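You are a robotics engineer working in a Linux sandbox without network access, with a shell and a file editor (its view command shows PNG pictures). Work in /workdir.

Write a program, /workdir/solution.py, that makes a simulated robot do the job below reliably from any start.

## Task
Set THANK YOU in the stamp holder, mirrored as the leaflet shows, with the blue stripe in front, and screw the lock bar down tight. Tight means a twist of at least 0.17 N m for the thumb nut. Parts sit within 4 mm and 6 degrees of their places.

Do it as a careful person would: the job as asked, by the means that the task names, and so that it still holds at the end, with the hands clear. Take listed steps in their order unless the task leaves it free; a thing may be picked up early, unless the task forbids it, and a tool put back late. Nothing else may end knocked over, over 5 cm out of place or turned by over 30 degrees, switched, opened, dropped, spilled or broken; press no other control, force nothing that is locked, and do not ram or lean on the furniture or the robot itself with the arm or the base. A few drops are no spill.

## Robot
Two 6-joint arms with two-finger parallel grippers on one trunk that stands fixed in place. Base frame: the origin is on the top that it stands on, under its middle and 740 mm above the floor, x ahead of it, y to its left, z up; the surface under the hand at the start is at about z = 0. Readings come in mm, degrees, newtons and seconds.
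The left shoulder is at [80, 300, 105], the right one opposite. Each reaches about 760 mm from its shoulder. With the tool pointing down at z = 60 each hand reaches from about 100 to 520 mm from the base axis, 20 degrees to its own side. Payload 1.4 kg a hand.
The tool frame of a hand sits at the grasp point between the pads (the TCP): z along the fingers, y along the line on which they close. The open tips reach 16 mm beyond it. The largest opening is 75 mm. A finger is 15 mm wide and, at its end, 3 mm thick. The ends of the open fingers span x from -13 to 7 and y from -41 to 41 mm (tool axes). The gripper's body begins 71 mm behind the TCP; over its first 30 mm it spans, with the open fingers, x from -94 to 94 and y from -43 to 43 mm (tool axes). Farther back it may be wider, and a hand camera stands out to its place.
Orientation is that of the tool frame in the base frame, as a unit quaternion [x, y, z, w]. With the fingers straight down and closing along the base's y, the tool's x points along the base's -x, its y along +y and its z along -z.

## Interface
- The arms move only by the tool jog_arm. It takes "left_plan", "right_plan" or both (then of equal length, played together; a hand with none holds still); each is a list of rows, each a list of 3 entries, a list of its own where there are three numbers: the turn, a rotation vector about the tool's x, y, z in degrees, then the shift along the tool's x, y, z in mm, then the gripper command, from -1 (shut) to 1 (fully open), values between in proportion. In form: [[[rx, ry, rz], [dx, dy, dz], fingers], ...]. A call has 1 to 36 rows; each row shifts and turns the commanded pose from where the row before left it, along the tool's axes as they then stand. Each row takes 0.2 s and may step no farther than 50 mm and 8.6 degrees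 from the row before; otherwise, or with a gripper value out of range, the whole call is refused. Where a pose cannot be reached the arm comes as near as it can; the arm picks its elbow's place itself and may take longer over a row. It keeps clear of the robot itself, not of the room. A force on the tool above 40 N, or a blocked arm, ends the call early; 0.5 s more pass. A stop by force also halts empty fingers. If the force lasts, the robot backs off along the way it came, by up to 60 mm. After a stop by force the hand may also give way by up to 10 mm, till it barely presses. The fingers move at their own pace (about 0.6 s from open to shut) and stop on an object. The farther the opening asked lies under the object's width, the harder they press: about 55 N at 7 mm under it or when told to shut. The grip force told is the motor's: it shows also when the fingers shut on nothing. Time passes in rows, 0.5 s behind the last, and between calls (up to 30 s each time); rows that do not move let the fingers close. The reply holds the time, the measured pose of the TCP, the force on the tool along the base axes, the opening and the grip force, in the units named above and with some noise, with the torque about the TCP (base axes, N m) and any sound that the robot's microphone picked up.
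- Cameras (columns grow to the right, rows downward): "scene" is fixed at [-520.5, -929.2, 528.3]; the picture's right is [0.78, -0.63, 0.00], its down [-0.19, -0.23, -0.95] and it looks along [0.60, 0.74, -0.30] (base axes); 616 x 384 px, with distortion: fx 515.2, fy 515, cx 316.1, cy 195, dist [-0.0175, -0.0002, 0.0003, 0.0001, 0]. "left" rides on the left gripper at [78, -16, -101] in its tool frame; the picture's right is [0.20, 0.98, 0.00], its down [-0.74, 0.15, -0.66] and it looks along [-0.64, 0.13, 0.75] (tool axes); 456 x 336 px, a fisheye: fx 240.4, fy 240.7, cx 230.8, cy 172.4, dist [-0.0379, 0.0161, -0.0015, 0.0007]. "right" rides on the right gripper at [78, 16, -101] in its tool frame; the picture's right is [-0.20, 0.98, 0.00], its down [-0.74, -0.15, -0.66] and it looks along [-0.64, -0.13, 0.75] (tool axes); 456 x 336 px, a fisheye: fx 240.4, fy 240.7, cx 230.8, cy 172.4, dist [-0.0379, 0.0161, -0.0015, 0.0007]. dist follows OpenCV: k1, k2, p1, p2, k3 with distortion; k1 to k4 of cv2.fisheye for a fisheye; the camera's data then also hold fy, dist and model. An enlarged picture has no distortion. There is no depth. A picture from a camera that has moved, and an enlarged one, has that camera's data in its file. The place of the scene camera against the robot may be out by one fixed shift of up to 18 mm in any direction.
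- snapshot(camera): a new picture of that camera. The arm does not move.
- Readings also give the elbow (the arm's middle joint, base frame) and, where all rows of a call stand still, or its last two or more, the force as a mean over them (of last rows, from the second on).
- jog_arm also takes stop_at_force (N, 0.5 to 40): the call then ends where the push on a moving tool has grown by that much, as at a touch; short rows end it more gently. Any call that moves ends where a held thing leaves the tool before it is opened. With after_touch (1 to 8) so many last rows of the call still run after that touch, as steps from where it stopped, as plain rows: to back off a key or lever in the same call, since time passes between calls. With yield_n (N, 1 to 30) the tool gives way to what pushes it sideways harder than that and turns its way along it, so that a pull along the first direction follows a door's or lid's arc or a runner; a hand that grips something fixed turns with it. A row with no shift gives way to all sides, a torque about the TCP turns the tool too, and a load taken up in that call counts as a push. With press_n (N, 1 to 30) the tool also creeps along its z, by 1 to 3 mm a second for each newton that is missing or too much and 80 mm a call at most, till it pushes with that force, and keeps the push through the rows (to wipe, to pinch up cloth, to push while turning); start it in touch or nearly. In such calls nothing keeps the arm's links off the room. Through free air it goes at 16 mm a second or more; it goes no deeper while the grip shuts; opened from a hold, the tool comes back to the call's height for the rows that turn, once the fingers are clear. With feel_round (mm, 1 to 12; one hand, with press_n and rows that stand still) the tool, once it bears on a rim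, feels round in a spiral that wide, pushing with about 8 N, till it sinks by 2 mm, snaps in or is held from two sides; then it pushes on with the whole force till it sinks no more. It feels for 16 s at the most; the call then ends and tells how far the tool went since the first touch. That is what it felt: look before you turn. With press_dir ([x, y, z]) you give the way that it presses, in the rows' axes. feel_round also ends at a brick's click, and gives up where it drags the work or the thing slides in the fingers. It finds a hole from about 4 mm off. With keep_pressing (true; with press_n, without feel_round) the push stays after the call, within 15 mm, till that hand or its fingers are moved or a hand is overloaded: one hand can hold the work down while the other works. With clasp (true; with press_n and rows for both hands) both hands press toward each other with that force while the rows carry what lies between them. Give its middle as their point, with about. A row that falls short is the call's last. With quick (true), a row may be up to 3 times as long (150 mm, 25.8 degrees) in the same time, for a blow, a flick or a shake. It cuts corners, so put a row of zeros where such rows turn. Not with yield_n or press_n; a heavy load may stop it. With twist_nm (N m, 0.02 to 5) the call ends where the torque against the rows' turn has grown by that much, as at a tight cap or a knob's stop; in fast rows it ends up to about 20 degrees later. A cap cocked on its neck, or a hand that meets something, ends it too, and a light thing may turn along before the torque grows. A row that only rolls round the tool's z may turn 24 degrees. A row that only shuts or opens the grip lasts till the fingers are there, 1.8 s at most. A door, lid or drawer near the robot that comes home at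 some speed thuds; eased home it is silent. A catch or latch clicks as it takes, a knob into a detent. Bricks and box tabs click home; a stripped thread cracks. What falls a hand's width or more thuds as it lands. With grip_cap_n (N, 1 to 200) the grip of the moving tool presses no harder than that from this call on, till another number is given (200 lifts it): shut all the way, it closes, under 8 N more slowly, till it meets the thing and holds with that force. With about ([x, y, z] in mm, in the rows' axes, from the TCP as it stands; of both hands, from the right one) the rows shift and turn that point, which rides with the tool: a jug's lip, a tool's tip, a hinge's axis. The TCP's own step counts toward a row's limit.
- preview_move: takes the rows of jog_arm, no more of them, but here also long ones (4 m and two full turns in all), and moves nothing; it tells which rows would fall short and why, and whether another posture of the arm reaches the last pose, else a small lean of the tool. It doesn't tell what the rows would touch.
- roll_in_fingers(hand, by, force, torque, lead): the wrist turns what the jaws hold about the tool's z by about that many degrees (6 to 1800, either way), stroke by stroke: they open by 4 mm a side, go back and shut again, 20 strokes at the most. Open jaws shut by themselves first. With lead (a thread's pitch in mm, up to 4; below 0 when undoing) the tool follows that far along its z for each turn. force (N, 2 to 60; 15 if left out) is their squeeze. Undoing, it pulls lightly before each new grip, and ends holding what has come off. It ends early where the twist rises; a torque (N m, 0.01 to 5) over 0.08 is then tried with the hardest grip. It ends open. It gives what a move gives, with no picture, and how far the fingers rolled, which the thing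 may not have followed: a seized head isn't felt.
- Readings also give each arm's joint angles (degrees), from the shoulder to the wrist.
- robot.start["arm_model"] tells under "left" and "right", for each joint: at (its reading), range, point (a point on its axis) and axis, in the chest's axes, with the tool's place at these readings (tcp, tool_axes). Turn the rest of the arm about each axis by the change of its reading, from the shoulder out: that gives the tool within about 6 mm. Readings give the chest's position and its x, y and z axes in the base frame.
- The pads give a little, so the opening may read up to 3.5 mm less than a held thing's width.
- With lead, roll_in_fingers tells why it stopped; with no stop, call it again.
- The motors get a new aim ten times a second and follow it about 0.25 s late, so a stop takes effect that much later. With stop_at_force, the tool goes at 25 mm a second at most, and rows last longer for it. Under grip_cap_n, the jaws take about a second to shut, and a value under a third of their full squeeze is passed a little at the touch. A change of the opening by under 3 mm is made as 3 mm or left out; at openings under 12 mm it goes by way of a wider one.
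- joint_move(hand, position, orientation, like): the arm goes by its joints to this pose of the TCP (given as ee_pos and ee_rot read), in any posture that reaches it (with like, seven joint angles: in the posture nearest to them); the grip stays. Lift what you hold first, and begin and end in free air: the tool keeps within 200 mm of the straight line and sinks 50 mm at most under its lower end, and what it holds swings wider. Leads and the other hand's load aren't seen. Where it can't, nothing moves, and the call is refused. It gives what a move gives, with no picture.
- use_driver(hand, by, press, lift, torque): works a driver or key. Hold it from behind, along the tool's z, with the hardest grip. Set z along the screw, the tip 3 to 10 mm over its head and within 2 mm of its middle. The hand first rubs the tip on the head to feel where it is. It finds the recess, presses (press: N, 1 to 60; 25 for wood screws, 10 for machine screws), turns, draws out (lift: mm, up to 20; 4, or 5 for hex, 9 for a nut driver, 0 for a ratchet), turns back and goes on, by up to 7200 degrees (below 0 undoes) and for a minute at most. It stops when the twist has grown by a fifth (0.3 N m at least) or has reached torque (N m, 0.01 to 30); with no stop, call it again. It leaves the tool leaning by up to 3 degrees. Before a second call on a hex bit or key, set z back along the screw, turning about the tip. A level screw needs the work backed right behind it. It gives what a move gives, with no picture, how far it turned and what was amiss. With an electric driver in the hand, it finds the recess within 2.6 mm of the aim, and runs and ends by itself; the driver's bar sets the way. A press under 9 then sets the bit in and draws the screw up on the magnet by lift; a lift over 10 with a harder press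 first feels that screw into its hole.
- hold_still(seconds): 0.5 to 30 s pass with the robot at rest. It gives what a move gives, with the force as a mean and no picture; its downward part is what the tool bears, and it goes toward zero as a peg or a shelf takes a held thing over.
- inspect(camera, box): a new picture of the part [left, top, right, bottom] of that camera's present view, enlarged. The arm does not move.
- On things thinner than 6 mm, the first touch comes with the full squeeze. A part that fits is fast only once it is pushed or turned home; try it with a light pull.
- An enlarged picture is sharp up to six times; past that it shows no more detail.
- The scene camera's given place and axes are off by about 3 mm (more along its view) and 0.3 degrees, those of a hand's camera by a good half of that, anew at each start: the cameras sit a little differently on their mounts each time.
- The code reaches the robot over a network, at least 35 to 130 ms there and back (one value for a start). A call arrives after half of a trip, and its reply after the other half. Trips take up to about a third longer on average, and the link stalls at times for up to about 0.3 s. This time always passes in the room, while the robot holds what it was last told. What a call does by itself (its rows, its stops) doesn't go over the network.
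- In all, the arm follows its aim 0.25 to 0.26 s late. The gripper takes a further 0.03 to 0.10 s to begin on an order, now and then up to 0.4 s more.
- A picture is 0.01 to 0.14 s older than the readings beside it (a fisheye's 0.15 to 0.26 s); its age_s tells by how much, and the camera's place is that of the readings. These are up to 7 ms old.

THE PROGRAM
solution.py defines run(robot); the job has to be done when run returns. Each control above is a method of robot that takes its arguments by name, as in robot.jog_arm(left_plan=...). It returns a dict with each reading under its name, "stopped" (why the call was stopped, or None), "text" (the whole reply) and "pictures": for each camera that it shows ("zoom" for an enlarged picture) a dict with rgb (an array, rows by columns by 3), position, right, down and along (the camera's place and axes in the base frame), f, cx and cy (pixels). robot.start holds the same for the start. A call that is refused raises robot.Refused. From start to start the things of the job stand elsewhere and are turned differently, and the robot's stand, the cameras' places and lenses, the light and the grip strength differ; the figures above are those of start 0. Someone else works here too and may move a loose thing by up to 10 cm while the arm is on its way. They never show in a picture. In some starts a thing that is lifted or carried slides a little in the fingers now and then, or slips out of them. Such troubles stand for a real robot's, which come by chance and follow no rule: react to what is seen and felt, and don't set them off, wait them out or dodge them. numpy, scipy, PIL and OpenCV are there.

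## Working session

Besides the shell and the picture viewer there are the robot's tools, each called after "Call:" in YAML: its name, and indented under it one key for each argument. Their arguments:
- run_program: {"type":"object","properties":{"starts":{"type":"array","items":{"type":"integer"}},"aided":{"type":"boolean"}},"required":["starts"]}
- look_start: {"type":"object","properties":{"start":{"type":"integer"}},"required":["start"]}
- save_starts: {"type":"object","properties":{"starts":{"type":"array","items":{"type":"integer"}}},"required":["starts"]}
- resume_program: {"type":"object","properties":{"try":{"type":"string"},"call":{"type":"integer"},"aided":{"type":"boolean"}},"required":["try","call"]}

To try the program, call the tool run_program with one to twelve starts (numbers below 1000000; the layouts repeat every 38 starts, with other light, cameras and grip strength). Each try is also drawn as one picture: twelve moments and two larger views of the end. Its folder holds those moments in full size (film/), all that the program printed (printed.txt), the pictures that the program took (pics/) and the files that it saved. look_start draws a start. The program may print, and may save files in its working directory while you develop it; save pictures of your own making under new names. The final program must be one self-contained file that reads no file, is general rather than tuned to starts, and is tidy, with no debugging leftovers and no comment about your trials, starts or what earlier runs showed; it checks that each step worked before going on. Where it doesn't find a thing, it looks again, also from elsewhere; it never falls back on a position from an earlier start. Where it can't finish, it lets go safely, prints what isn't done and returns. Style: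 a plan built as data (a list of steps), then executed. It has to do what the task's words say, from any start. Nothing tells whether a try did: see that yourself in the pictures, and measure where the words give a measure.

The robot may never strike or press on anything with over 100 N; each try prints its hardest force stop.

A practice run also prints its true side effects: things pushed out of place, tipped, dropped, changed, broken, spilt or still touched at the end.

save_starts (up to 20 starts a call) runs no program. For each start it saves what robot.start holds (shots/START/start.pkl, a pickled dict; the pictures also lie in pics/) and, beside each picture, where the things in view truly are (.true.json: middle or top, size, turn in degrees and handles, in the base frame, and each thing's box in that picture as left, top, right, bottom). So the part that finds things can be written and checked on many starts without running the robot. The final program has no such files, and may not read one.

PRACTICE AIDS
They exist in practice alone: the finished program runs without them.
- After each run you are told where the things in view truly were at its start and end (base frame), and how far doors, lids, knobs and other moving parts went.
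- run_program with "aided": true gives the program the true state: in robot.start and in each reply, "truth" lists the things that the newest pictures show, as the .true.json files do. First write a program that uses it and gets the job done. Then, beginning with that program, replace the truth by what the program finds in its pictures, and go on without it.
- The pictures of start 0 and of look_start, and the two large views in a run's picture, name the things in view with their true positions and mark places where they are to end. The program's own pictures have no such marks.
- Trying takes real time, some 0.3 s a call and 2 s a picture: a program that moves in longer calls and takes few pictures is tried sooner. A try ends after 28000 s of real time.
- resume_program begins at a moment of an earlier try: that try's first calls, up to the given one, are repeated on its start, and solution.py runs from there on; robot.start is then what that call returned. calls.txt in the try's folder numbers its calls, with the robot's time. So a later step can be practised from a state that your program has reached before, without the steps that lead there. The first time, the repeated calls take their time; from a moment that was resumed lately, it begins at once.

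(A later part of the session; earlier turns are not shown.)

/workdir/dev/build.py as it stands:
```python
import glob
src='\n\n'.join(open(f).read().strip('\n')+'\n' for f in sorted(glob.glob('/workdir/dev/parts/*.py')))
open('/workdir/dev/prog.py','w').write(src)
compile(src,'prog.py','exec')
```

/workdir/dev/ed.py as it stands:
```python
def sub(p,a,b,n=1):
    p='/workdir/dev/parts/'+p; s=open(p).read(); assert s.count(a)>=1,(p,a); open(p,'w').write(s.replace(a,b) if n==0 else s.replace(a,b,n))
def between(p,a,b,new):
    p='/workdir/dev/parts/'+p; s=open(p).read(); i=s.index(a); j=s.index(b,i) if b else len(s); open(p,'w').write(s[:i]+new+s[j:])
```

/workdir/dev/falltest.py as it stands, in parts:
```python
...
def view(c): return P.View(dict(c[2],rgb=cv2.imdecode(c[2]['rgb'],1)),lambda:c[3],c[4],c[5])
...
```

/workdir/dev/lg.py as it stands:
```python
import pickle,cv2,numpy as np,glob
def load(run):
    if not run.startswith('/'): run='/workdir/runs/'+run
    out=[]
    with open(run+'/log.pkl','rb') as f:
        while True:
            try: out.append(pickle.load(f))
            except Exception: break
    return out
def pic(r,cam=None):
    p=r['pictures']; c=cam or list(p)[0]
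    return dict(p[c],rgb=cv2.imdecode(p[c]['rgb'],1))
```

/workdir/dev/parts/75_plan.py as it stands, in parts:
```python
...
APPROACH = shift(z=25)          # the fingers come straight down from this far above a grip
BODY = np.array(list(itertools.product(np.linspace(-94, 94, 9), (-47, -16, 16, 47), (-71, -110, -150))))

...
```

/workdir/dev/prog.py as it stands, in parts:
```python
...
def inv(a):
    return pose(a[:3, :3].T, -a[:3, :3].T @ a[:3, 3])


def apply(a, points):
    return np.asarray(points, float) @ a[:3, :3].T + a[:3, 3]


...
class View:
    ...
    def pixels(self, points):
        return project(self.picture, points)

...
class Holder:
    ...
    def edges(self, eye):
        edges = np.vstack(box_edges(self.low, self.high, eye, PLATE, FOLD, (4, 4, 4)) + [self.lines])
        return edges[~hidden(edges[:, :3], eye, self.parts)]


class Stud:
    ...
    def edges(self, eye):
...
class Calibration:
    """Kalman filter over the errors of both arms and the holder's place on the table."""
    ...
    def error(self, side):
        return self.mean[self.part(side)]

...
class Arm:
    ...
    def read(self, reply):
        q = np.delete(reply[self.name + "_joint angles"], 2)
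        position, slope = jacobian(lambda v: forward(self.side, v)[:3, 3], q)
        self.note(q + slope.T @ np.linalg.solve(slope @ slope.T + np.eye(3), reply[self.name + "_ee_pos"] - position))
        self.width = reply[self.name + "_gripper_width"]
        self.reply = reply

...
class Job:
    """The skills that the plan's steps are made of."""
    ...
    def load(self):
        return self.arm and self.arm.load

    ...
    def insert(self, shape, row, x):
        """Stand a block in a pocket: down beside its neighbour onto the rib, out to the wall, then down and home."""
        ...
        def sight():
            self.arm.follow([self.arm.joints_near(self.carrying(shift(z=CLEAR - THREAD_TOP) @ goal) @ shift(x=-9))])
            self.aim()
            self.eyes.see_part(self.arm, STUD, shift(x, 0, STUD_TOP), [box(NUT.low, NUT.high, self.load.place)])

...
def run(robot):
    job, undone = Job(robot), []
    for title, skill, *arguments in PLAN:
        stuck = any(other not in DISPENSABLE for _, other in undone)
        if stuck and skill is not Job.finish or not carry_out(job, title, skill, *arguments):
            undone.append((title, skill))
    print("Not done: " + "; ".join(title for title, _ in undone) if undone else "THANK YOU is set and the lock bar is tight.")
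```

```bash
cd /workdir; python - <<'E'
import sys; sys.path.insert(0,'dev')
from ed import *
sub('75_plan.py','BODY = np.array(list(itertools.product(np.linspace(-94, 94, 9), (-47, -16, 16, 47), (-71, -110, -150))))',
'''BODY = np.array([(x, y, z) for x in np.linspace(-94, 94, 9) for z in (-71, -110, -150)
                 for y in np.linspace(-47, 47, 7 if (abs(x), z) == (94, -71) else 4)])''')
E
python dev/build.py; head -50 runs/037_start18/out.txt | cut -c1-220
```

```text
   0    0 ===== raise the arms
   4   11 ===== find the parts
  20   29   find_holder left 0.15 1.00 s0.0 [ 1.1  1.9  0.9 -1.8 -7.1  9.5] (318 64 90)
  38   48   find_holder left 0.16 1.00 s0.0 [ 3.3  0.8  0.6 -2.2 -0.3  3.9] (319 66 89)
  45   54   find_holder left 0.20 1.00 s0.0 [-2.4  1.8 -0.6 -9.1 -1.8  9.8] (319 67 89)
  78   87   find_holder right 0.15 1.00 s0.0 [10.1  1.8 -0.9  1.4  0.4  7.8] (312 68 89)
  88  100   find_holder right 0.14 1.00 s0.0 [-0.5  1.5  0.9  2.4 -7.1  7.2] (311 67 89)
 115  123 ===== measure the arms against the holder
 119  130   holder 0.66 0.98 s2.0 [-0.4 -0.5  0.4  1.  -1.3 -0.3]
 124  136   holder 0.56 0.94 s2.9 [-0.3 -0.7 -0.1 -0.6  0.3  0.9]
 128  143   holder 0.66 0.97 s1.2 [-0.   0.4 -0.1 -0.3  0.3  0.2]
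 136  159   holder 0.66 1.00 s4.9 [ 0.4  1.4 -0.1 -5.6  6.9 -7. ]
measure the arms against the holder: the holder is not where it was
 141  164 RECOVER
 151  183   holder 0.66 0.98 s1.3 [-0.3 -0.1  0.1  0.4 -0.1 -0.5]
 155  187   holder 0.57 0.95 s1.9 [-0.3 -0.4 -0.1 -0.2 -0.8  0.3]
 159  194   holder 0.66 0.97 s1.4 [ 0.   0.4 -0.2 -0.4  0.4  0.4]
measure the arms against the holder: the holder is not where it was
 169  210 RECOVER
 178  228   holder 0.66 0.98 s1.1 [-0.3 -0.   0.  -0.3 -0.2 -0.3]
 182  233   holder 0.57 0.94 s1.2 [-0.1 -0.2 -0.1  0.2 -0.3  0.1]
 186  240   holder 0.66 0.97 s1.2 [ 0.1  0.3 -0.1 -0.  -0.2  0.2]
measure the arms against the holder: the holder is not where it was
 196  256 RECOVER
 205  275   holder 0.66 0.98 s1.1 [-0.3  0.  -0.1 -0.4  0.4 -0.4]
 209  279   holder 0.57 0.94 s1.0 [-0.1 -0.2  0.   0.5 -0.4  0.4]
 213  286   holder 0.65 0.96 s1.0 [ 0.1  0.3 -0.  -0.1 -0.2  0.3]
measure the arms against the holder: the holder is not where it was
 223  304 RECOVER
 231  320   holder 0.67 0.99 s1.2 [-0.2 -0.   0.1  1.  -1.  -0.5]
 235  325   holder 0.57 0.93 s0.7 [-0.  -0.1 -0.1 -0.3  0.2  0. ]
 239  332   holder 0.66 0.96 s1.0 [ 0.1  0.3 -0.1 -0.3  0.3  0.2]
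measure the arms against the holder: the holder is not where it was
 249  350 RECOVER
 258  367   holder 0.66 0.98 s1.4 [-0.3 -0.   0.  -0.3 -0.3 -0.7]
 262  372   holder 0.57 0.94 s0.8 [-0.  -0.2 -0.1  0.5 -0.3  0.1]
 266  379   holder 0.66 0.97 s0.9 [ 0.1  0.2 -0.1 -0.2  0.3  0.2]
measure the arms against the holder: the holder is not where it was
 275  396 RECOVER
 276  397 ===== take the hands away
 276  397 RECOVER
Not done: measure the arms against the holder; turn the blue stripe to the front; set T; set H; set A; set N; set K; set Y; set O; set U; set the right heart; set the left heart; check both rows; put the lock bar on; pre
END clock 407 calls 280 pics 118 cpu 41 mem 260
```

```bash
cd /workdir; grep -A40 "===== tighten the right" runs/037_start6/out.txt | cut -c1-200 | head -50; echo; grep -A45 "===== press" runs/037_start9/out.txt | cut -c1-200
```

```text
 653 1074 ===== tighten the right nut
 653 1074  stroke right (210, 30)
tighten the right nut: the holder is not where it was
 659 1077 RECOVER
 660 1078  stroke right (210, 30)
tighten the right nut: the holder is not where it was
 666 1081 RECOVER
 667 1082  stroke right (210, 30)
tighten the right nut: the holder is not where it was
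 673 1085 RECOVER
 674 1086  stroke right (210, 30)
tighten the right nut: the holder is not where it was
 680 1089 RECOVER
 681 1090  stroke right (210, 30)
tighten the right nut: the holder is not where it was
 687 1093 RECOVER
 688 1094  stroke right (210, 30)
tighten the right nut: the holder is not where it was
 694 1097 RECOVER
 695 1098 ===== take the hands away
 695 1098 RECOVER
Not done: tighten the right nut; tighten the left nut
END clock 1109 calls 700 pics 251 cpu 69 mem 268

 537  904 ===== press the lock bar down
 545  946   rubbed tcp z 51.0 TRUE bar[1 1 42 y0 t1]
 553  992   rubbed tcp z 51.3 TRUE bar[1 1 42 y0 t1]
 564 1043   rubbed tcp z 51.2 TRUE bar[1 1 42 y0 t1]
 573 1088   rubbed tcp z 51.2 TRUE bar[1 1 42 y0 t1]
press the lock bar down: it does not go down
 574 1091 RECOVER
 586 1139   rubbed tcp z 50.7 TRUE bar[1 1 42 y0 t1]
 595 1185   rubbed tcp z 51.2 TRUE bar[1 1 42 y0 t1]
 603 1234   rubbed tcp z 50.8 TRUE bar[1 1 42 y0 t1]
 612 1280   rubbed tcp z 50.9 TRUE bar[1 1 42 y0 t1]
press the lock bar down: it does not go down
 613 1283 RECOVER
 625 1330   rubbed tcp z 51.1 TRUE bar[1 1 42 y0 t1]
 634 1376   rubbed tcp z 50.9 TRUE bar[1 1 42 y0 t1]
 642 1425   rubbed tcp z 50.8 TRUE bar[1 1 42 y0 t1]
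 651 1471   rubbed tcp z 50.8 TRUE bar[1 1 42 y0 t1]
press the lock bar down: it does not go down
 652 1474 RECOVER
 664 1521   rubbed tcp z 50.8 TRUE bar[1 1 42 y0 t1]
 672 1568   rubbed tcp z 50.8 TRUE bar[1 1 42 y0 t1]
 681 1617   rubbed tcp z 50.9 TRUE bar[1 1 42 y0 t1]
 689 1663   rubbed tcp z 50.7 TRUE bar[1 1 42 y0 t1]
press the lock bar down: it does not go down
 691 1666 RECOVER
 704 1714   rubbed tcp z 51.0 TRUE bar[1 1 42 y0 t1]
 713 1760   rubbed tcp z 50.9 TRUE bar[1 1 42 y0 t1]
 721 1808   rubbed tcp z 50.7 TRUE bar[1 1 42 y0 t1]
 730 1854   rubbed tcp z 51.1 TRUE bar[1 1 42 y0 t1]
press the lock bar down: it does not go down
 731 1856 RECOVER
 743 1904   rubbed tcp z 51.0 TRUE bar[1 1 42 y0 t1]
 753 1951   rubbed tcp z 51.1 TRUE bar[1 1 42 y0 t1]
 761 2000   rubbed tcp z 50.8 TRUE bar[1 1 42 y0 t1]
 769 2046   rubbed tcp z 51.0 TRUE bar[1 1 42 y0 t1]
press the lock bar down: it does not go down
 770 2048 RECOVER
 774 2054 ===== put the right nut on
 774 2054 move nut left turn 0 lean 0 sway 0 (125 -122 0) -> (260 -54 -96) effort 0.0 last
 780 2061   measure 0.71 1.00 s0.3 [-0.2  0.3  0.   1.7 -1.   0.7]
 781 2064   slid [ 0.4 -0.1  0.   0.1  0.8 -3.1]
 782 2064   measure 0.73 1.00 s0.5 [-0.   0.2 -0.  -0.2  0.2  1.1]
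 786 2076  took w23.7 [-0.1  0.1  0.1 -0.3 -0.  -0.2]
 788 2078   load 0.74 0.81 s0.0 [-0.2 -0.2  0.   0.   0.4  1. ] [-0.  -0.  -0.   0.3  0.5  0.5]
 794 2087   load 0.69 0.81 s0.0 [-0.2 -0.3  0.  -0.2 -0.   0.4] [-0.  -0.   0.   0.3  0.5  0.5]
 795 2087   holder 0.40 0.39 s1.0 [-0.4  0.4  0.  -1.  -0.1  0.2]
```

```bash
cd /workdir; grep -B32 "===== press" runs/037_start9/out.txt | cut -c1-200; grep -A14 "===== put the right nut" runs/037_start9/out.txt | tail -5| cut -c1-200; grep "TRUE nut" runs/037_start9/out.txt | head -3; cat dev/pics.py
```

```text
 481  793   load 0.65 0.72 s0.0 [ 0.8  0.6 -0.4 -0.8  0.3 -1. ] [ 0.4  1.3 -0.1 -2.   0.4 -0.3]
 482  793   holder 0.54 0.56 s0.9 [-0.  -0.3 -0.   0.5  0.4  0.1]
 483  797   at [  0.1   0.4  -0.  -47.  -17.6  53.6]
 484  797   load 0.65 0.72 s0.0 [ 0.6  0.3 -0.2 -0.5  0.2 -0.7] [ 0.5  1.4 -0.1 -2.1  0.4 -0.5]
 485  797   holder 0.53 0.56 s0.7 [ 0.  -0.2  0.   0.2  0.   0.5]
 486  803   at [  0.2   0.1  -0.1 -47.6 -16.9  29.5]
 488  813   at [  0.6   1.    0.  -41.8 -20.1  11.4]
 491  816   holder 0.55 0.58 s0.7 [ 0.1 -0.2 -0.1  0.3  0.4  0.1]
 492  816  blocks heart -39.5 heart[41 -22 29 y0 t0] heart[-39 -21 29 y0 t0]
 492  816 ===== check both rows
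 493  816   holder 0.56 0.58 s0.5 [ 0.1 -0.2 -0.  -0.   0.1  0. ]
 494  816  blocks Y 20.9 y[20 -21 29 y0 t0] O 0.8 o[1 -20 29 y180 t0] U -19.3 u[-19 -21 29 y0 t0] heart 40.4 UNSEEN heart[41 -22 29 y0 t0] heart[-39 -21 29 y0 t0] heart -39.4 heart[41 -22 29 y0 t0] he
 504  836   holder 0.50 0.72 s1.7 [ 0.5  0.3  0.1 -1.4  0.1  0.1]
 505  836  blocks heart 41.0 heart[41 -22 29 y0 t0] heart[-39 -21 29 y0 t0]
 506  836   holder 0.50 0.73 s1.2 [ 0.6  0.1  0.1 -0.1  0.1  0.1]
 507  836  blocks T 41.1 t[40 22 29 y0 t0] H 20.8 h[20 22 29 y0 t0] A 0.7 a[1 22 29 y0 t0] N -19.4 n[-19 22 29 y180 t0] K -39.9 k[-39 22 29 y0 t0]
 507  836 ===== put the lock bar on
 507  836 move bar left turn 0 lean 10 sway 0 (393 32 58) -> (268 16 -96) effort 0.1 last
 513  844   measure 0.54 0.83 s0.6 [ 1.6 -0.2 -0.9 -0.2 -2.1 -0.1]
 514  846   slid [-0.1  0.  -0.  -2.6  2.4 -3. ]
 515  846   measure 0.55 0.85 s1.1 [ 0.7 -0.9 -0.2  0.1  0.2 -1.5]
 520  862  took w16.3 [ 0.1 -0.1  0.   0.9  0.  -0.5]
 522  864   load 0.59 0.73 s0.0 [ 0.1 -0.4 -0.3  0.3  0.4 -0.7] [ 0.  -0.1 -0.2 -0.   0.4 -0.2]
 527  874   load 0.44 0.73 s0.0 [-1.3  0.3  0.2 -0.1 -0.7  0.7] [ 0.  -0.1 -0.2  0.   0.2 -0.1]
 528  874   holder 0.47 0.50 s1.0 [ 0.9 -0.3  0.1  0.1 -0.1  0.4]
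 529  880   at [-0.3  0.3  0.2 -1.1 -1.  43.3]
 530  883   at [-0.1  0.2  0.3 -1.   0.3 45.3]
 532  891   at [ 0.5 -0.3  0.1 -0.6  0.3 41.8]
 533  897   at [ 0.2  0.2 -0.1 -0.4 -0.  37.8]
 533  897   rubbed tcp z 61.3 TRUE bar[-0 -1 65 y1 t1]
 534  900   at [ 0.4 -0.1  0.2 -0.9  1.2 35.7]
 535  900   load 0.50 0.73 s0.0 [ 3.7 -0.2 -0.   0.2  0.7 -0.6] [ 0.  -0.1 -0.1  0.   0.2 -0.1]
 537  904 ===== press the lock bar down
 797 2094   at [-0.4  0.5 -0.  68.7 -0.8 41.4]
 798 2098   at [-0.5  0.7  0.1 68.  -1.9 41. ]
 799 2101   at [-0.   0.1  0.1 69.4  0.7 44.9]
 800 2105   at [ 0.2 -0.2  0.  68.6 -0.5 41.1]
 801 2111   at [ 0.  -0.2 -0.  69.7  1.3 37.9]
 796 2087   part Stud 0.69 1.00 s0.7 [-0.2 -0.  -0.  -1.5 -0.1  3.7] True TRUE nut[80 -1 75 y-176 t0]
 801 2111   rubbed tcp z 59.0 TRUE nut[80 -1 75 y-176 t0]
 806 2118   part Nut 0.72 1.00 s0.3 [-0.  -0.1  0.  -0.3 -0.2  0.5] True TRUE nut[70 -1 42 y-176 t0]
"""pics.py RUN COLS i j-k ... -> /tmp/a.png"""
import sys; sys.path.insert(0,'/workdir/dev')
from lg import *
L=load(sys.argv[1]); cols=int(sys.argv[2]); idx=[]
for a in sys.argv[3:]:
    idx+=list(range(int(a.split('-')[0]),int(a.split('-')[1])+1)) if '-' in a else [int(a)]
ims=[]
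for i in idx:
    if i<len(L) and L[i][2].get('pictures'):
        im=pic(L[i][2])['rgb'][...,::-1]; c=np.zeros((456,456,3),np.uint8); im=im[:456,:456]; c[:im.shape[0],:im.shape[1]]=im
        cv2.putText(c,str(i),(5,20),0,.7,(0,0,255),2); ims.append(c)
while len(ims)%cols: ims.append(ims[0]*0)
cv2.imwrite('/tmp/a.png',np.vstack([np.hstack(ims[i:i+cols]) for i in range(0,len(ims),cols)]))
```

```bash
cd /workdir; python dev/pics.py 037_start18 4 135-141 160-169; 
```

```text
(no output)
```

View /tmp/a.png

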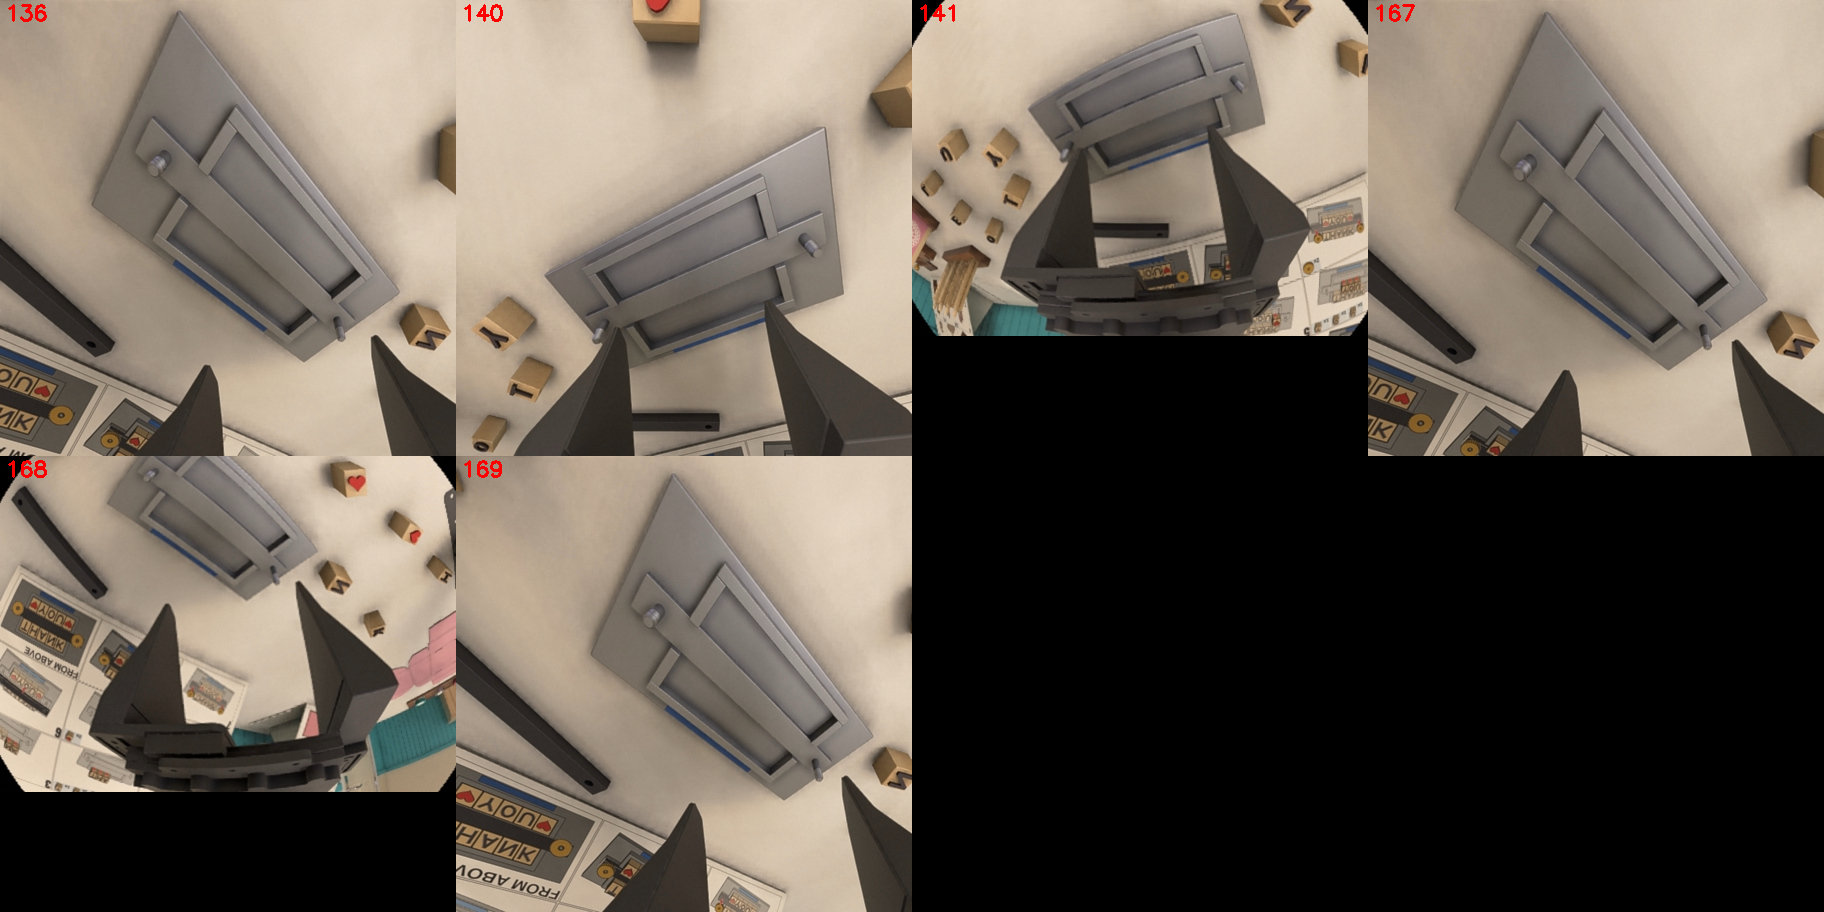

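```bash
cd /workdir; cat dev/parts/50_calibration.py; cat dev/chartv.py | head -40; cat dev/rep.py
```

```text
# ------------------------------------------------------------- calibration

# What sets an arm apart from its readings, with the usual size and spread of each part.
OFFSET, STAND, MOUNT, FLEX, LOCAL = slice(0, 6), slice(6, 12), slice(12, 18), 18, slice(19, 25)
LOCAL_SPREAD = np.array([.12, .08, .08, .12, .12, .12])
ERROR_MEAN = np.r_[0, 1.7, 0, 0, 0, 0, 0, -1.4, 0, 2, 0, -3, np.zeros(6), 1.1, np.zeros(6)]
ERROR_SPREAD = np.r_[1.2, .8, .6, 4, 2, 5, .6, .6, .1, 15, 3, 3, .25, .25, .25, 2, 2, 2, .4, LOCAL_SPREAD]
ERRORS = len(ERROR_MEAN)
ITSELF = np.eye(4)


def stand_of(side, error):
    return shift(*arm_foot(side)) @ from_vector(error[STAND]) @ shift(*-arm_foot(side))


def joint_error(q, error):
    result = error[OFFSET] + error[LOCAL]
    result[3] += error[FLEX] * np.sin(np.radians(q[1:4].sum()))
    return result


def true_tool(side, q, error):
    return stand_of(side, error) @ forward(side, q + joint_error(q, error))


class Calibration:
    """Kalman filter over the errors of both arms and the holder's place on the table."""

    HOLDER = slice(2 * ERRORS, 2 * ERRORS + 3)

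    def __init__(self):
        self.mean = np.r_[ERROR_MEAN, ERROR_MEAN, 0, 0, 0]
        self.cov = np.diag(np.r_[ERROR_SPREAD, ERROR_SPREAD, 1, 1, 1] ** 2)

    @staticmethod
    def part(side):
        return slice(0, ERRORS) if side > 0 else slice(ERRORS, 2 * ERRORS)

    def error(self, side):
        return self.mean[self.part(side)]

    @property
    def holder(self):
        return flat(*self.mean[self.HOLDER])

    def loosen_holder(self, along, about):
        self.cov[self.HOLDER, self.HOLDER] += np.diag(np.array([along, along, about]) ** 2)

    def reset_holder(self, place):
        self.mean[self.HOLDER] = place[0, 3], place[1, 3], yaw_of(place)
        self.loosen_holder(100, 50)

    def moved(self, side, change):
        """What is left of an arm's error changes with its posture."""
        index = np.arange(len(self.mean))[self.part(side)][LOCAL]
        keep = np.exp(-norm(change) / 25 - np.minimum(abs(change), .3))
        self.mean[index] *= keep
        self.cov[index] *= keep[:, None]
        self.cov[:, index] *= keep
        self.cov[index, index] += (1 - keep ** 2) * LOCAL_SPREAD ** 2

    def observe(self, view, sight, gate, part=None):
        """Take in the sight of a thing on the table, or of a part with this pose in the holder.

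        Gives the place of the thing or the holder, or None if the sight is too surprising.
        """
        mean, cov = self.mean, self.cov
        if part is None:
            part, guess = ITSELF, view.camera(mean) @ sight.pose
            mean = np.r_[mean, guess[:2, 3], yaw_of(guess)]
            cov = block_diag(cov, np.eye(3) * 100 ** 2)
        state = mean
        for _ in range(3):
            miss, slope = jacobian(lambda x: to_vector(inv(view.camera(x) @ sight.pose) @ flat(*x[-3:]) @ part), state)
            miss = miss + slope @ (mean - state)
            weight = np.linalg.inv(slope @ cov @ slope.T + sight.cov)
            gain = cov @ slope.T @ weight
            state = mean - gain @ miss
        sight.surprise = np.sqrt(miss @ weight @ miss)
        if sight.surprise > gate:
            return None
        size = len(self.mean)
        cov = (cov - gain @ slope @ cov)[:size, :size]
        self.mean, self.cov = state[:size], (cov + cov.T) / 2
        return flat(*state[-3:])
import sys; sys.path.insert(0,'/workdir/dev')
from lg import *; from rep import dec
import prog as P, pickle
class Stop(BaseException): pass
def surveyed(run):
    """replays the survey; zooms are taken from the log in order, whatever is asked"""
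    L=load(run)
    class F:
        class Refused(Exception): pass
        start=dec(L[0][2]); n=0
        def __getattr__(s,name):
            def f(**k):
                if name=='inspect':
                    c=[i for i in range(s.n+1,s.n+9) if all(L[j][0]=='inspect' for j in range(s.n+1,i+1))]
                    c=[i for i in range(s.n-8,s.n+9) if i>0 and L[i][0]=='inspect' and all(L[j][0]=='inspect' for j in range(min(i,s.n+1),max(i,s.n+1)))]
                    if not c: raise Stop()
                    i=min(c,key=lambda i:abs(np.array(L[i][1]['box'])-k['box']).sum()); return dec(L[i][2])
                s.n+=1
                while L[s.n][0]=='inspect': s.n+=1
                assert L[s.n][0]==name,(s.n,name,L[s.n][0])
                return dec(L[s.n][2])
            return f
    R=F(); j=P.Job(R); z=P.Arm.zoom
    def zoom(a,p):
        try: return z(a,p)
        except Stop: return None
    P.Arm.zoom=zoom; C=P.Chart; keep={}
    def chart(v,l): keep['v']=v; keep['l']=l; return C(v,l)
    P.Chart=chart; j.unfold(); j.survey(); P.Chart=C; P.Arm.zoom=z
    return j,keep['v'],keep['l']
def draw(j,ch=None,k=5):
    h=(ch or j.table.chart).heights
    im=cv2.applyColorMap(np.clip(h/200*255,0,255).astype(np.uint8),cv2.COLORMAP_JET)
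    im=cv2.resize(im,None,fx=k,fy=k,interpolation=cv2.INTER_NEAREST)
    px=lambda p:tuple((((p[:2]-P.Chart.origin)/10+.5)*k).astype(int)[::-1].tolist())
    for t in j.table.loose+[P.Thing(P.HOLDER,j.holder)]:
        cv2.polylines(im,[np.array([px(p) for p in P.bounds(t.shape,t.place)[[0,2,6,4]]])],True,(255,255,255),1)
    for x in range(0,700,100): cv2.line(im,px(np.array([x,-900])),px(np.array([x,900])),(0,0,0),1)
    return np.ascontiguousarray(im[::-1,::-1][int(12*k):-int(10*k)])
if __name__=='__main__':
"""replay a logged run through prog up to a call, to get the job state"""
import sys,io,contextlib; sys.path.insert(0,'/workdir/dev')
from lg import *
import prog as P
np.set_printoptions(precision=2,suppress=True,linewidth=200)
class Stop(BaseException): pass
def dec(r):
    r=dict(r)
    if r.get('pictures'): r['pictures']={c:dict(p,rgb=cv2.imdecode(p['rgb'],1)) for c,p in r['pictures'].items()}
    return r
def view(L,i,arm=None,cal=None):
    """stand-alone view with nominal calibration"""
    class R: start=dec(L[0][2])
    cam=L[i][1]['camera']; a=P.Arm(R,cam,cal or P.Calibration())
    j=max(k for k in range(i) if cam+'_gripper_width' in L[k][2]); a.width=L[j][2][cam+'_gripper_width']
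    return a.view_of(pic(L[i][2])),a
def draw(v,place,pts,im,col,k=1):
    for p in v.pixels(P.apply(place,pts)): cv2.circle(im,tuple(((p+.5)*k*8).astype(int)),6,col,-1,cv2.LINE_AA,3)
```

```bash
cd /workdir; cat dev/parts/20_view.py
```

```text
# ---------------------------------------------------------------- pictures

# A finger along the tool's z: where, its edges in x, and its thickness.
FINGER = [(16, -7, 6, 3), (-10, -19, 8, 8), (-30, -29, 10, 15), (-50, -45, 13, 24), (-72, -94, 18, 34)]
PALM = corners((-94, -47, -100), (16, 47, -68))


def camera_pose(picture):
    axes = np.array([picture["right"], picture["down"], picture["along"]]).T
    return pose(Rotation.from_matrix(axes).as_matrix(), picture["position"])


def project(picture, points):
    """Pixels of points given in the camera's axes."""
    centre = picture["cx"], picture["cy"]
    if picture.get("model") != "fisheye":
        return points[..., :2] / np.maximum(points[..., 2:], 1e-3) * picture["f"] + centre
    radius = np.maximum(norm(points[..., :2], -1), 1e-9)
    angle = np.arctan2(radius, points[..., 2])
    angle = angle * (1 + sum(k * angle ** (2 * i + 2) for i, k in enumerate(picture["dist"])))
    return points[..., :2] * (angle / radius)[..., None] * (picture["f"], picture["fy"]) + centre


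def sample(image, pixels, smooth=cv2.INTER_LINEAR):
    grid = pixels.reshape(-1, pixels.shape[-2], 2).astype(np.float32)
    values = cv2.remap(image, grid, None, smooth, borderMode=cv2.BORDER_REPLICATE)
    return values.reshape(pixels.shape[:-1] + image.shape[2:])


class View:
    """A picture of a hand's camera; camera() gives the best known pose that it was taken from."""

    def __init__(self, picture, camera, tool, width):
        self.picture, self.camera, self.tool, self.width = picture, camera, tool, width
        self.f = picture["f"]
        self.size = np.array(picture["rgb"].shape[1::-1])
        self.rgb = cv2.GaussianBlur(picture["rgb"].astype(np.float32), (0, 0), 0.7) + 8
        self.grain = 2.5 * np.median(abs(np.log(self.rgb[2:, :, 1] / self.rgb[:-2, :, 1])))
        self.hand = self.hand_mask(2.5, 2.5)

    def pixels(self, points):
        return project(self.picture, points)

    def fill(self, mask, points):
        """Mark the outline of a convex body given in the camera's axes."""
        outline = np.clip(self.pixels(points), -5000, 5000).round().astype(np.int32)
        cv2.fillConvexPoly(mask, cv2.convexHull(outline), 1)

    def blank(self):
        return np.zeros(self.size[::-1], np.uint8)

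    def hand_mask(self, margin, inward):
        mask = self.blank()
        for side, sections in itertools.product((-1, 1), zip(FINGER, FINGER[1:])):
            self.fill(mask, apply(self.tool, [[x, side * (self.width / 2 + y), z + margin]
                                              for z, back, front, thick in sections
                                              for x in (back - margin, front + margin)
                                              for y in (-inward, thick + margin)]))
        self.fill(mask, apply(self.tool, PALM))
        return mask

    def shows(self, pixels):
        index = np.clip(pixels.round().astype(int), 0, self.size - 1)
        return (pixels > 2).all(-1) & (pixels < self.size - 3).all(-1) & (self.hand[index[..., 1], index[..., 0]] == 0)


class Plan:
    """A square of a level plane as one view shows it, redrawn from straight above."""

    def __init__(self, view, centre, half, z, step):
        self.view, self.z, self.step, self.origin = view, z, step, np.array(centre[:2]) - half
        ticks = np.arange(0, 2 * half, step)
        x, y = np.meshgrid(self.origin[0] + ticks, self.origin[1] + ticks)
        self.points = np.dstack([x, y, np.full_like(x, z)])
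        self.pixels = view.pixels(apply(inv(view.camera()), self.points))
        self.seen = view.shows(self.pixels)
        self.red, self.green, self.blue = np.moveaxis(np.log(sample(view.rgb, self.pixels)), -1, 0)
        self.warmth = self.red - self.blue

    def level(self, image, share=50):
        return np.percentile(image[self.seen], share) if self.seen.any() else 0.0

    def covered_by(self, things):
        """Where the view shows one of these things, each given by its shape and its pose in the camera's axes."""
        mask = self.view.blank()
        for shape, place in things:
            if place[2, 3] > 20:
                self.view.fill(mask, bounds(shape, place, 4))
        return sample(mask, self.pixels) > 0

    def disc(self, radius):
        return cv2.getStructuringElement(cv2.MORPH_ELLIPSE, (2 * round(radius / self.step) + 1,) * 2)

    def blobs(self, mask, least, most):
        """The points of each connected part of a mask whose area lies between these bounds."""
        count, labels, stats, _ = cv2.connectedComponentsWithStats((mask & self.seen).astype(np.uint8))
        return [self.points[labels == k][:, :2] for k in range(1, count)
                if least < stats[k, cv2.CC_STAT_AREA] * self.step ** 2 < most]


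def strip_of(points):
    """Pose, length and width of the narrowest rectangle round level points."""
    (x, y), (a, b), angle = cv2.minAreaRect(points.astype(np.float32))
    return flat(x, y, angle if a > b else angle + 90), max(a, b), min(a, b)


# ------------------------------------------------- fitting shapes to edges

# How the logarithms of red, green and blue change across an edge, going outward; the last entry
# is 1 where the change may have either sign.
PLATE, BLUE, RIM = (2.3, .3, -1.7, 0), (.5, .1, -.5, 0), (.33, .34, .33, 0)
WOOD, BRASS, INK, FOLD = (-1, 0, 1, 0), (-.5, 0, .5, 0), (0, .5, 0, 0), (.33, .34, .33, 1)


def edge_points(points, along, outward, look):
    """One row for each point of an edge: place, direction, outward direction and look."""
    return np.hstack([points] + [np.broadcast_to(part, (len(points), np.shape(part)[-1])) for part in (along, outward, look)])


def straight_edge(a, b, outward, look, step, trim=1.2):
    a, b = np.array(a, float), np.array(b, float)
    length = norm(b - a)
    along = (b - a) / length
    return edge_points(a + np.linspace(trim, length - trim, max(3, int(length / step)))[:, None] * along, along, outward, look)


def box_edges(low, high, eye, outline, fold, steps, chamfer=0.0):
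    """The edges of a box that can be seen from eye; its top edges may have a chamfer."""
    ends, edges = np.array([low, high], float), []
    for axis, first, second in itertools.product(range(3), (0, 1), (0, 1)):
        i, j = (axis + 1) % 3, (axis + 2) % 3
        a, faces = ends[0].copy(), np.eye(3)[[i, j]] * [[2 * first - 1], [2 * second - 1]]
        a[[i, j]] = ends[first, i], ends[second, j]
        run, step = (ends[1] - ends[0]) * np.eye(3)[axis], steps[axis]
        facing = faces @ (eye - a) / norm(eye - a)
        lines = a - faces * (chamfer if faces[:, 2].max() > 0 else 0)
        if facing.min() <= 0 < facing.max():
            a = lines[abs(facing).argmax()]
            edges.append(straight_edge(a, a + run, faces.sum(0), outline, step))
        elif facing.min() > 0.15 and fold:
            edges += [straight_edge(b, b + run, faces.sum(0), fold, 2 * step) for b in lines]
    return edges


def round_edge(centre, radius, outward, look, count):
    angles = np.linspace(0, 2 * np.pi, count, endpoint=False)
    radial = np.c_[np.cos(angles), np.sin(angles), np.zeros(count)]
    return edge_points(centre + radius * radial, np.cross((0, 0, 1), radial), outward * radial, look)


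def hidden(points, eye, boxes):
    """Which points have one of the boxes (pose, low corner, high corner) between them and the eye."""
    result = np.zeros(len(points), bool)
    for place, low, high in boxes:
        start = apply(inv(place), points)
        ray = apply(inv(place), eye) - start + 1e-9
        a, b = (low - start) / ray, (high - start) / ray
        result |= np.maximum(np.minimum(a, b).max(1), 0) < np.minimum(np.maximum(a, b).min(1), 1)
    return result


def search_edges(view, place, edges, reach):
    """Look across each edge point.

    Gives how far off the likeliest edges lie and how clear they are, how a turn and shift of the
    shape would move the point across, and whether it is in view. Offsets count in pixels at the
    depth of the shape's origin.
    """
    local = apply(place, edges[:, :3])
    depth = np.maximum(local[:, 2:], 10)
    stride = np.clip(place[2, 3] / depth, .7, 2.5)
    pixels = view.pixels(local)
    along, outward = (view.pixels(local + .1 * edges[:, k:k + 3] @ place[:3, :3].T) - pixels for k in (3, 6))
    along /= norm(along, 1)[:, None] + 1e-9
    normal = along[:, ::-1] * (1, -1)
    normal *= np.sign((outward * normal).sum(1) + 1e-12)[:, None]
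    offsets = np.arange(-2 * reach - 3, 2 * reach + 4) / 2
    grid = pixels[:, None] + offsets[:, None] * (stride * normal)[:, None]
    profile = sum(sample(view.rgb, grid + k * along[:, None], cv2.INTER_CUBIC) for k in (-2, 0, 2)) / 3
    level = ndimage.uniform_filter1d(profile, 25, axis=1, mode="nearest")[:, 2:-2]
    response = np.einsum("nkc,nc->nk", (profile[:, 4:] - profile[:, :-4]) / level, edges[:, 9:12])
    response = np.where(edges[:, 12:] > 0, abs(response), response)
    free = view.shows(grid[:, 2:-2])
    in_view = free[:, free.shape[1] // 2] & (local[:, 2] > 10)
    before, middle, after = response[:, :-2], response[:, 1:-1], response[:, 2:]
    peaks = np.where((middle >= before) & (middle > after) & free[:, :-2] & free[:, 2:], middle, 0)
    offsets = offsets[3:-3] + np.clip((before - after) / np.minimum(before - 2 * middle + after, -1e-9) / 4, -.5, .5)
    best = np.arange(len(edges))[:, None], np.argsort(-peaks)[:, :4]
    strength = np.maximum(peaks[best] - view.grain, 0) * in_view[:, None]
    slope = np.c_[normal, -(normal * local[:, :2]).sum(1, keepdims=True) / depth] * view.f / depth / stride @ place[:3, :3]
    return offsets[best], strength / (strength + .06), np.c_[np.radians(np.cross(edges[:, :3], slope)), slope], in_view


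@dataclass
class Sight:
    """A shape as one view shows it."""
    pose: np.ndarray        # in the camera's axes
    cov: np.ndarray         # of a turn and a shift in the shape's own axes
    score: float            # how well its edges in view were found, from 0 to 1
    shown: float            # share of its edges that are in view
    surprise: float = 0.0


def fit_once(view, shape, start, guess, reach, prior, covers, random):
    place = start
    scale = view.f / max(guess[2, 3], 50)
    slack = max(.8, shape.rough * scale)
    for pixels, count in zip(np.geomspace(max(reach * scale, 3 * slack), 3 * slack, 4), (64, 32, 12, 1)):
        edges = shape.edges(inv(place)[:3, 3])
        total = len(edges)
        edges = edges[~hidden(apply(place, edges[:, :3]), np.zeros(3), covers)]
        if len(edges) < 10:
            return Sight(guess, np.eye(6), 0.0, 0.0)
        offsets, clarity, slope, in_view = search_edges(view, place, edges, round(pixels))
        squares = (slope[:, :, None] * slope[:, None]).reshape(-1, 36)
        drift = to_vector(inv(guess) @ place)
        tries = random.multivariate_normal(np.zeros(6), np.linalg.inv(
            (in_view @ squares).reshape(6, 6) * 24 / (in_view.sum() + 1) / pixels ** 2 + prior), count)
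        tries[0] = 0
        for width in np.geomspace(max(pixels / 5, slack), max(pixels / 15, slack), 6):
            miss = offsets - (tries @ slope.T)[..., None]
            match = clarity * np.exp(-.5 * (miss / width) ** 2)
            miss, match = np.take_along_axis(miss, match.argmax(2)[..., None], 2)[..., 0], match.max(2)
            info = (match @ squares).reshape(-1, 6, 6) / width ** 2
            pull = (match * miss) @ slope / width ** 2 - (drift + tries) @ prior
            tries += np.linalg.solve(info + prior, pull[..., None])[..., 0]
        best = (match.sum(1) - ((drift + tries) ** 2 @ prior).sum(1)).argmax()
        place = place @ from_vector(tries[best])
    ray = np.r_[0, 0, 0, inv(place)[:3, 3] * shape.depth_error]
    cov = (np.linalg.inv(info[best] / 2 + np.eye(6) * 1e-6) + np.outer(ray, ray)
           + np.diag(np.r_[shape.turn_error, .14, .14, .14] ** 2))
    return Sight(place, cov, match[best].sum() / max(in_view.sum(), 10), in_view.sum() / total)


def fit_shape(view, shape, guess, reach, spread, covers=(), starts=1):
    """Fit a shape, guessed in the camera's axes and up to reach mm off; covers are boxes that may hide it."""
    random = np.random.default_rng(0)
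    prior = np.diag(1 / np.array(spread, float) ** 2)
    best = fit_once(view, shape, guess, guess, reach, prior, covers, random)
    for k in range(1, starts):
        start = (guess if k % 2 else best.pose) @ from_vector(random.normal(size=6) * spread / 2)
        best = max(best, fit_once(view, shape, start, guess, reach, prior, covers, random), key=lambda s: s.score * s.shown)
    return best
```

```bash
cd /workdir; ls runs/037_start18/pics | head -8; ls runs/037_start18/pics | wc -l; ls runs/037_start26/pics | wc -l; df -h . | tail -1; du -sh runs; head -5 runs/037_start18/calls.txt | cut -c1-150
```

```text
000_left.json
000_left.png
000_right.json
000_right.png
000_scene.json
000_scene.png
009_left.json
009_left.png
242
1978
/dev/vda        252G  9.8G   72G  13% /
7.7G	runs
1 0.8 s joint_move
2 5.6 s jog_arm
3 6.5 s joint_move
4 11.3 s jog_arm
5 17.0 s jog_arm
```

```bash
cd /workdir; mkdir -p dev/versions; python - <<'E'
s=open('/workdir/dev/prog.py').read()
a=s.index('BODY = np.array([(x'); b=s.index('\n\n',a)
open('/workdir/dev/versions/v037.py','w').write(s[:a]+'BODY = np.array(list(itertools.product(np.linspace(-94, 94, 9), (-47, -16, 16, 47), (-71, -110, -150))))'+s[b:])
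E
cat > dev/exact.py <<'E'
"""exact replay of a logged run: job,R,P=replay('037_start18',140) stops before call 140 (R.n=139, R.stop=None lets it go on)"""
import sys,glob,io,contextlib,importlib; sys.path[:0]=['/workdir/dev','/workdir/dev/versions']
from lg import *
np.set_printoptions(precision=2,suppress=True,linewidth=200); cv2.setNumThreads(1)
class Stop(BaseException): pass
class Fake:
    class Refused(Exception): pass
    def __init__(s,run,stop): s.run,s.L,s.stop,s.n,s.clock,s.pics,s.truth=run,load(run),stop,0,0,0,[]; s.start=s.reply(0); s.off=0
    def reply(s,i):
        r=dict(s.L[i][2])
        if r.get('pictures'):
            ps={}
            for c,p in r['pictures'].items():
                fs=[f for f in glob.glob('/workdir/runs/%s/pics/%03d_*.png'%(s.run,i)) if i or c in f]
                rgb=cv2.imread(fs[0])[...,::-1].copy() if fs else None; j=cv2.imdecode(p['rgb'],1)
                if rgb is None or rgb.shape!=j.shape or abs(rgb.astype(int)-j).mean()>4: rgb=j; s.lossy=i
                ps[c]=dict(p,rgb=rgb)
            r['pictures']=ps
        return r
    def __getattr__(s,name):
        if name=='lossy': return None
        def f(**k):
            if s.n+1==s.stop: raise Stop()
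            s.n+=1; assert s.L[s.n][0]==name,(s.n,name,s.L[s.n][0])
            if name=='inspect' and k['box']!=s.L[s.n][1]['box']: s.off+=1
            r=s.reply(s.n); s.clock=r.get('clock',s.clock); s.truth=r.get('truth') or []
            return r
        return f
def replay(run,stop,version=None,quiet=True,patch=None):
    P=importlib.import_module(version or 'v'+run[:3]); R=Fake(run,stop); J={}
    init=P.Job.__init__
    def init2(j,r): init(j,r); J['j']=j
    P.Job.__init__=init2
    if patch: patch(P,R)
    with contextlib.suppress(Stop), contextlib.redirect_stdout(io.StringIO() if quiet else sys.stdout): P.run(R)
    P.Job.__init__=init; R.stop=None
    return J['j'],R,P
def overlay(P,view,place,shape,col=(0,255,0),im=None,k=2):
    if im is None: im=cv2.resize(np.ascontiguousarray(view.picture['rgb'][...,::-1]),None,fx=k,fy=k,interpolation=cv2.INTER_CUBIC)
    for p in view.pixels(P.apply(place,shape.edges(P.inv(place)[:3,3])[:,:3])): cv2.circle(im,tuple(((p+.5)*k*8).astype(int).tolist()),10,col,-1,cv2.LINE_AA,3)
    return im
E
python - <<'E'
import sys; sys.path.insert(0,'/workdir/dev')
from exact import *
def patch(P,R):
    ob=P.Calibration.observe
    def observe(c,view,sight,gate,part=None):
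        r=ob(c,view,sight,gate,part)
        if R.n>60: print(R.n,'holder' if part is not None else 'thing','s%.1f sc%.2f'%(sight.surprise,sight.score),None if r is None else r[:2,3].round(),c.error(-1)[:12].round(1),file=sys.stderr)
        return r
    P.Calibration.observe=observe
j,R,P=replay('037_start18',142,patch=patch)
print(R.off,R.lossy)
E
```

```text
28 14175 thing s0.6 sc0.68 [ 455. -185.] [ 0.   1.7 -0.   0.6  0.2 -0.7  0.  -1.4  0.   2.1  0.  -2.7]
75 thing s0.5 sc0.66 [ 565. -174.] [-0.   1.6 -0.1  0.7 -0.1 -0.6  0.  -1.4 -0.   2.2  0.  -2.6]
78 holder s2.8 sc0.54 [312.  68.] [-0.8  1.  -0.1  2.1 -1.1 -2.   0.2 -1.5 -0.  14.6 -2.4 -2.8]
83 thing s0.6 sc0.68 [441. -53.] [-0.8  1.  -0.1  2.2 -1.2 -2.   0.2 -1.5 -0.  14.7 -2.4 -2.7]
83 thing s0.9 sc0.63 [ 450. -195.] [-0.8  1.  -0.1  2.3 -1.1 -1.9  0.2 -1.5 -0.  14.6 -2.3 -2.6]
83 thing s0.5 sc0.75 [ 558. -187.] [-0.8  1.  -0.1  2.3 -1.1 -1.9  0.2 -1.5 -0.  14.5 -2.3 -2.6]
88 holder s1.5 sc0.69 [312.  67.] [-0.3  1.  -0.   2.7 -0.5 -0.7  0.3 -1.2 -0.  13.4 -3.  -2.9]
93 thing s1.0 sc0.78 [440. -54.] [-0.3  1.  -0.   2.7 -0.5 -0.7  0.3 -1.2 -0.  13.4 -3.  -2.9]
100 thing s1.2 sc0.69 [444. -54.] [-0.3  1.  -0.1  2.7 -0.3 -0.8  0.3 -1.  -0.  12.7 -2.8 -2.7]
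100 thing s1.2 sc0.70 [284. -75.] [-0.3  0.9 -0.1  2.6 -0.2 -0.9  0.2 -0.8 -0.  12.3 -2.9 -2.5]
100 thing s0.3 sc0.60 [ 381. -218.] [-0.3  0.9 -0.1  2.6 -0.2 -0.9  0.2 -0.8 -0.  12.1 -2.9 -2.5]
100 thing s1.4 sc0.68 [ 247. -136.] [-0.3  1.  -0.1  2.6 -0.2 -0.9  0.3 -0.8 -0.  12.2 -2.7 -2.5]
100 thing s0.9 sc0.63 [ 452. -197.] [-0.3  0.9 -0.1  2.7 -0.2 -0.9  0.2 -0.8 -0.  12.3 -2.8 -2.5]
100 thing s0.4 sc0.61 [ 380. -218.] [-0.3  0.9 -0.1  2.6 -0.2 -0.9  0.2 -0.8 -0.  12.2 -2.8 -2.5]
100 thing s0.4 sc0.70 [284. -76.] [-0.3  0.9 -0.1  2.6 -0.2 -0.9  0.2 -0.8 -0.  12.2 -2.8 -2.5]
100 thing s1.0 sc0.69 [ 247. -136.] [-0.3  1.  -0.1  2.6 -0.2 -0.9  0.3 -0.8 -0.  12.2 -2.8 -2.6]
113 thing s2.4 sc0.67 [ 382. -219.] [-0.3  0.8 -0.2  2.6 -0.2 -0.9  0.  -0.6 -0.  11.8 -3.1 -2.1]
113 thing s1.7 sc0.65 [ 247. -138.] [-0.3  0.6 -0.2  2.6 -0.2 -0.9 -0.1 -0.5 -0.  11.8 -3.3 -1.9]
113 thing s1.6 sc0.66 [ 327. -253.] [-0.3  0.7 -0.2  2.7 -0.1 -0.9  0.  -0.5 -0.  11.7 -3.  -1.9]
113 thing s1.6 sc0.70 [ 336. -107.] [-0.3  0.7 -0.2  2.7 -0.1 -0.9 -0.  -0.4 -0.  11.6 -3.  -1.7]
113 thing s1.7 sc0.66 [ 260. -253.] [-0.3  0.8 -0.2  2.7 -0.1 -0.9  0.1 -0.5 -0.  11.7 -2.8 -1.9]
119 holder s2.0 sc0.67 [313.  67.] [-0.3  0.8 -0.2  2.7 -0.1 -1.   0.1 -0.5 -0.  11.9 -2.8 -1.9]
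124 holder s2.7 sc0.55 [313.  67.] [-0.4  0.8 -0.2  2.7 -0.1 -0.9  0.1 -0.5 -0.  11.3 -2.7 -1.9]
128 holder s1.2 sc0.65 [313.  67.] [-0.4  0.8 -0.2  2.6 -0.1 -0.9  0.1 -0.5 -0.  11.2 -2.6 -1.8]
136 holder s5.0 sc0.66 [311.  65.] [-0.4 -0.3  0.2  3.4 -0.2 -1.1  0.3 -0.6 -0.  15.1 -0.2 -3. ]
140 holder s6.3 sc0.68 None [-0.4 -0.3  0.2  3.4 -0.2 -1.1  0.3 -0.6 -0.  15.1 -0.2 -3. ]
140 holder s6.1 sc0.68 None [-0.4 -0.3  0.2  3.4 -0.2 -1.1  0.3 -0.6 -0.  15.1 -0.2 -3. ]
```

```bash
cd /workdir; for r in runs/03[67]_*; do echo -n "$r: "; awk '/===== measure/{f=1;next} /=====/{f=0} f&&/holder 0/{printf "%s ",$6}' $r/out.txt | cut -c1-60; echo; done | grep -v '^$'; echo; grep -h "  holder 0" runs/03[67]_*/out.txt | awk '{s=substr($6,2); if (s>4) a++; if (s>3) b++; n++} END{print a,b,n}'
```

```text
runs/036_start10: s2.2 s1.7 s1.9 s2.8 s1.8 s1.9 
runs/036_start18: s3.4 s3.5 s1.3 s2.2 s1.8 s2.2 
runs/036_start2: s2.9 s1.8 s2.2 s1.8 s2.2 s1.5 
runs/036_start3: s2.0 s2.6 s1.3 s2.6 s2.0 s3.7 
runs/036_start31: s1.9 s1.2 s1.7 s2.2 s1.5 s1.8 
runs/036_start34: s1.2 s1.4 s1.4 s2.6 s2.5 s1.4 
runs/036_start4: s3.4 s3.4 s2.6 s1.7 s2.4 s0.8 
runs/036_start7: s2.4 s1.7 s1.7 s1.4 s2.4 s1.6 
runs/036_start8: s1.7 s2.9 s1.1 s2.6 s2.4 s1.5 
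runs/036_start9: s2.6 s2.3 s2.0 s3.3 s1.5 s2.3 
runs/037_start10: s1.3 s1.4 s1.4 s3.8 s1.6 s2.9 
runs/037_start18: s2.0 s2.9 s1.2 s4.9 s1.3 s1.9 s1.4 s1.1 s1.2 s1.2 s1.1 s1.0 
runs/037_start19: s1.9 s2.7 s3.0 s1.4 s2.2 s0.6 
runs/037_start2: s2.7 s1.9 s1.8 s1.9 s2.4 s1.5 
runs/037_start23: s2.0 s1.8 s1.1 s2.8 s2.9 s2.4 
runs/037_start26: s1.6 s2.3 s1.7 s1.9 s2.2 s0.9 
runs/037_start31: s2.2 s1.2 s2.3 s2.8 s1.8 s1.9 
runs/037_start6: s2.2 s2.2 s2.0 s1.7 s1.4 s1.0 
runs/037_start7: s1.5 s1.0 s1.5 s0.8 s2.6 s1.6 
runs/037_start9: s1.8 s2.2 s1.5 s3.8 s2.1 s4.3 

3 14 680
```

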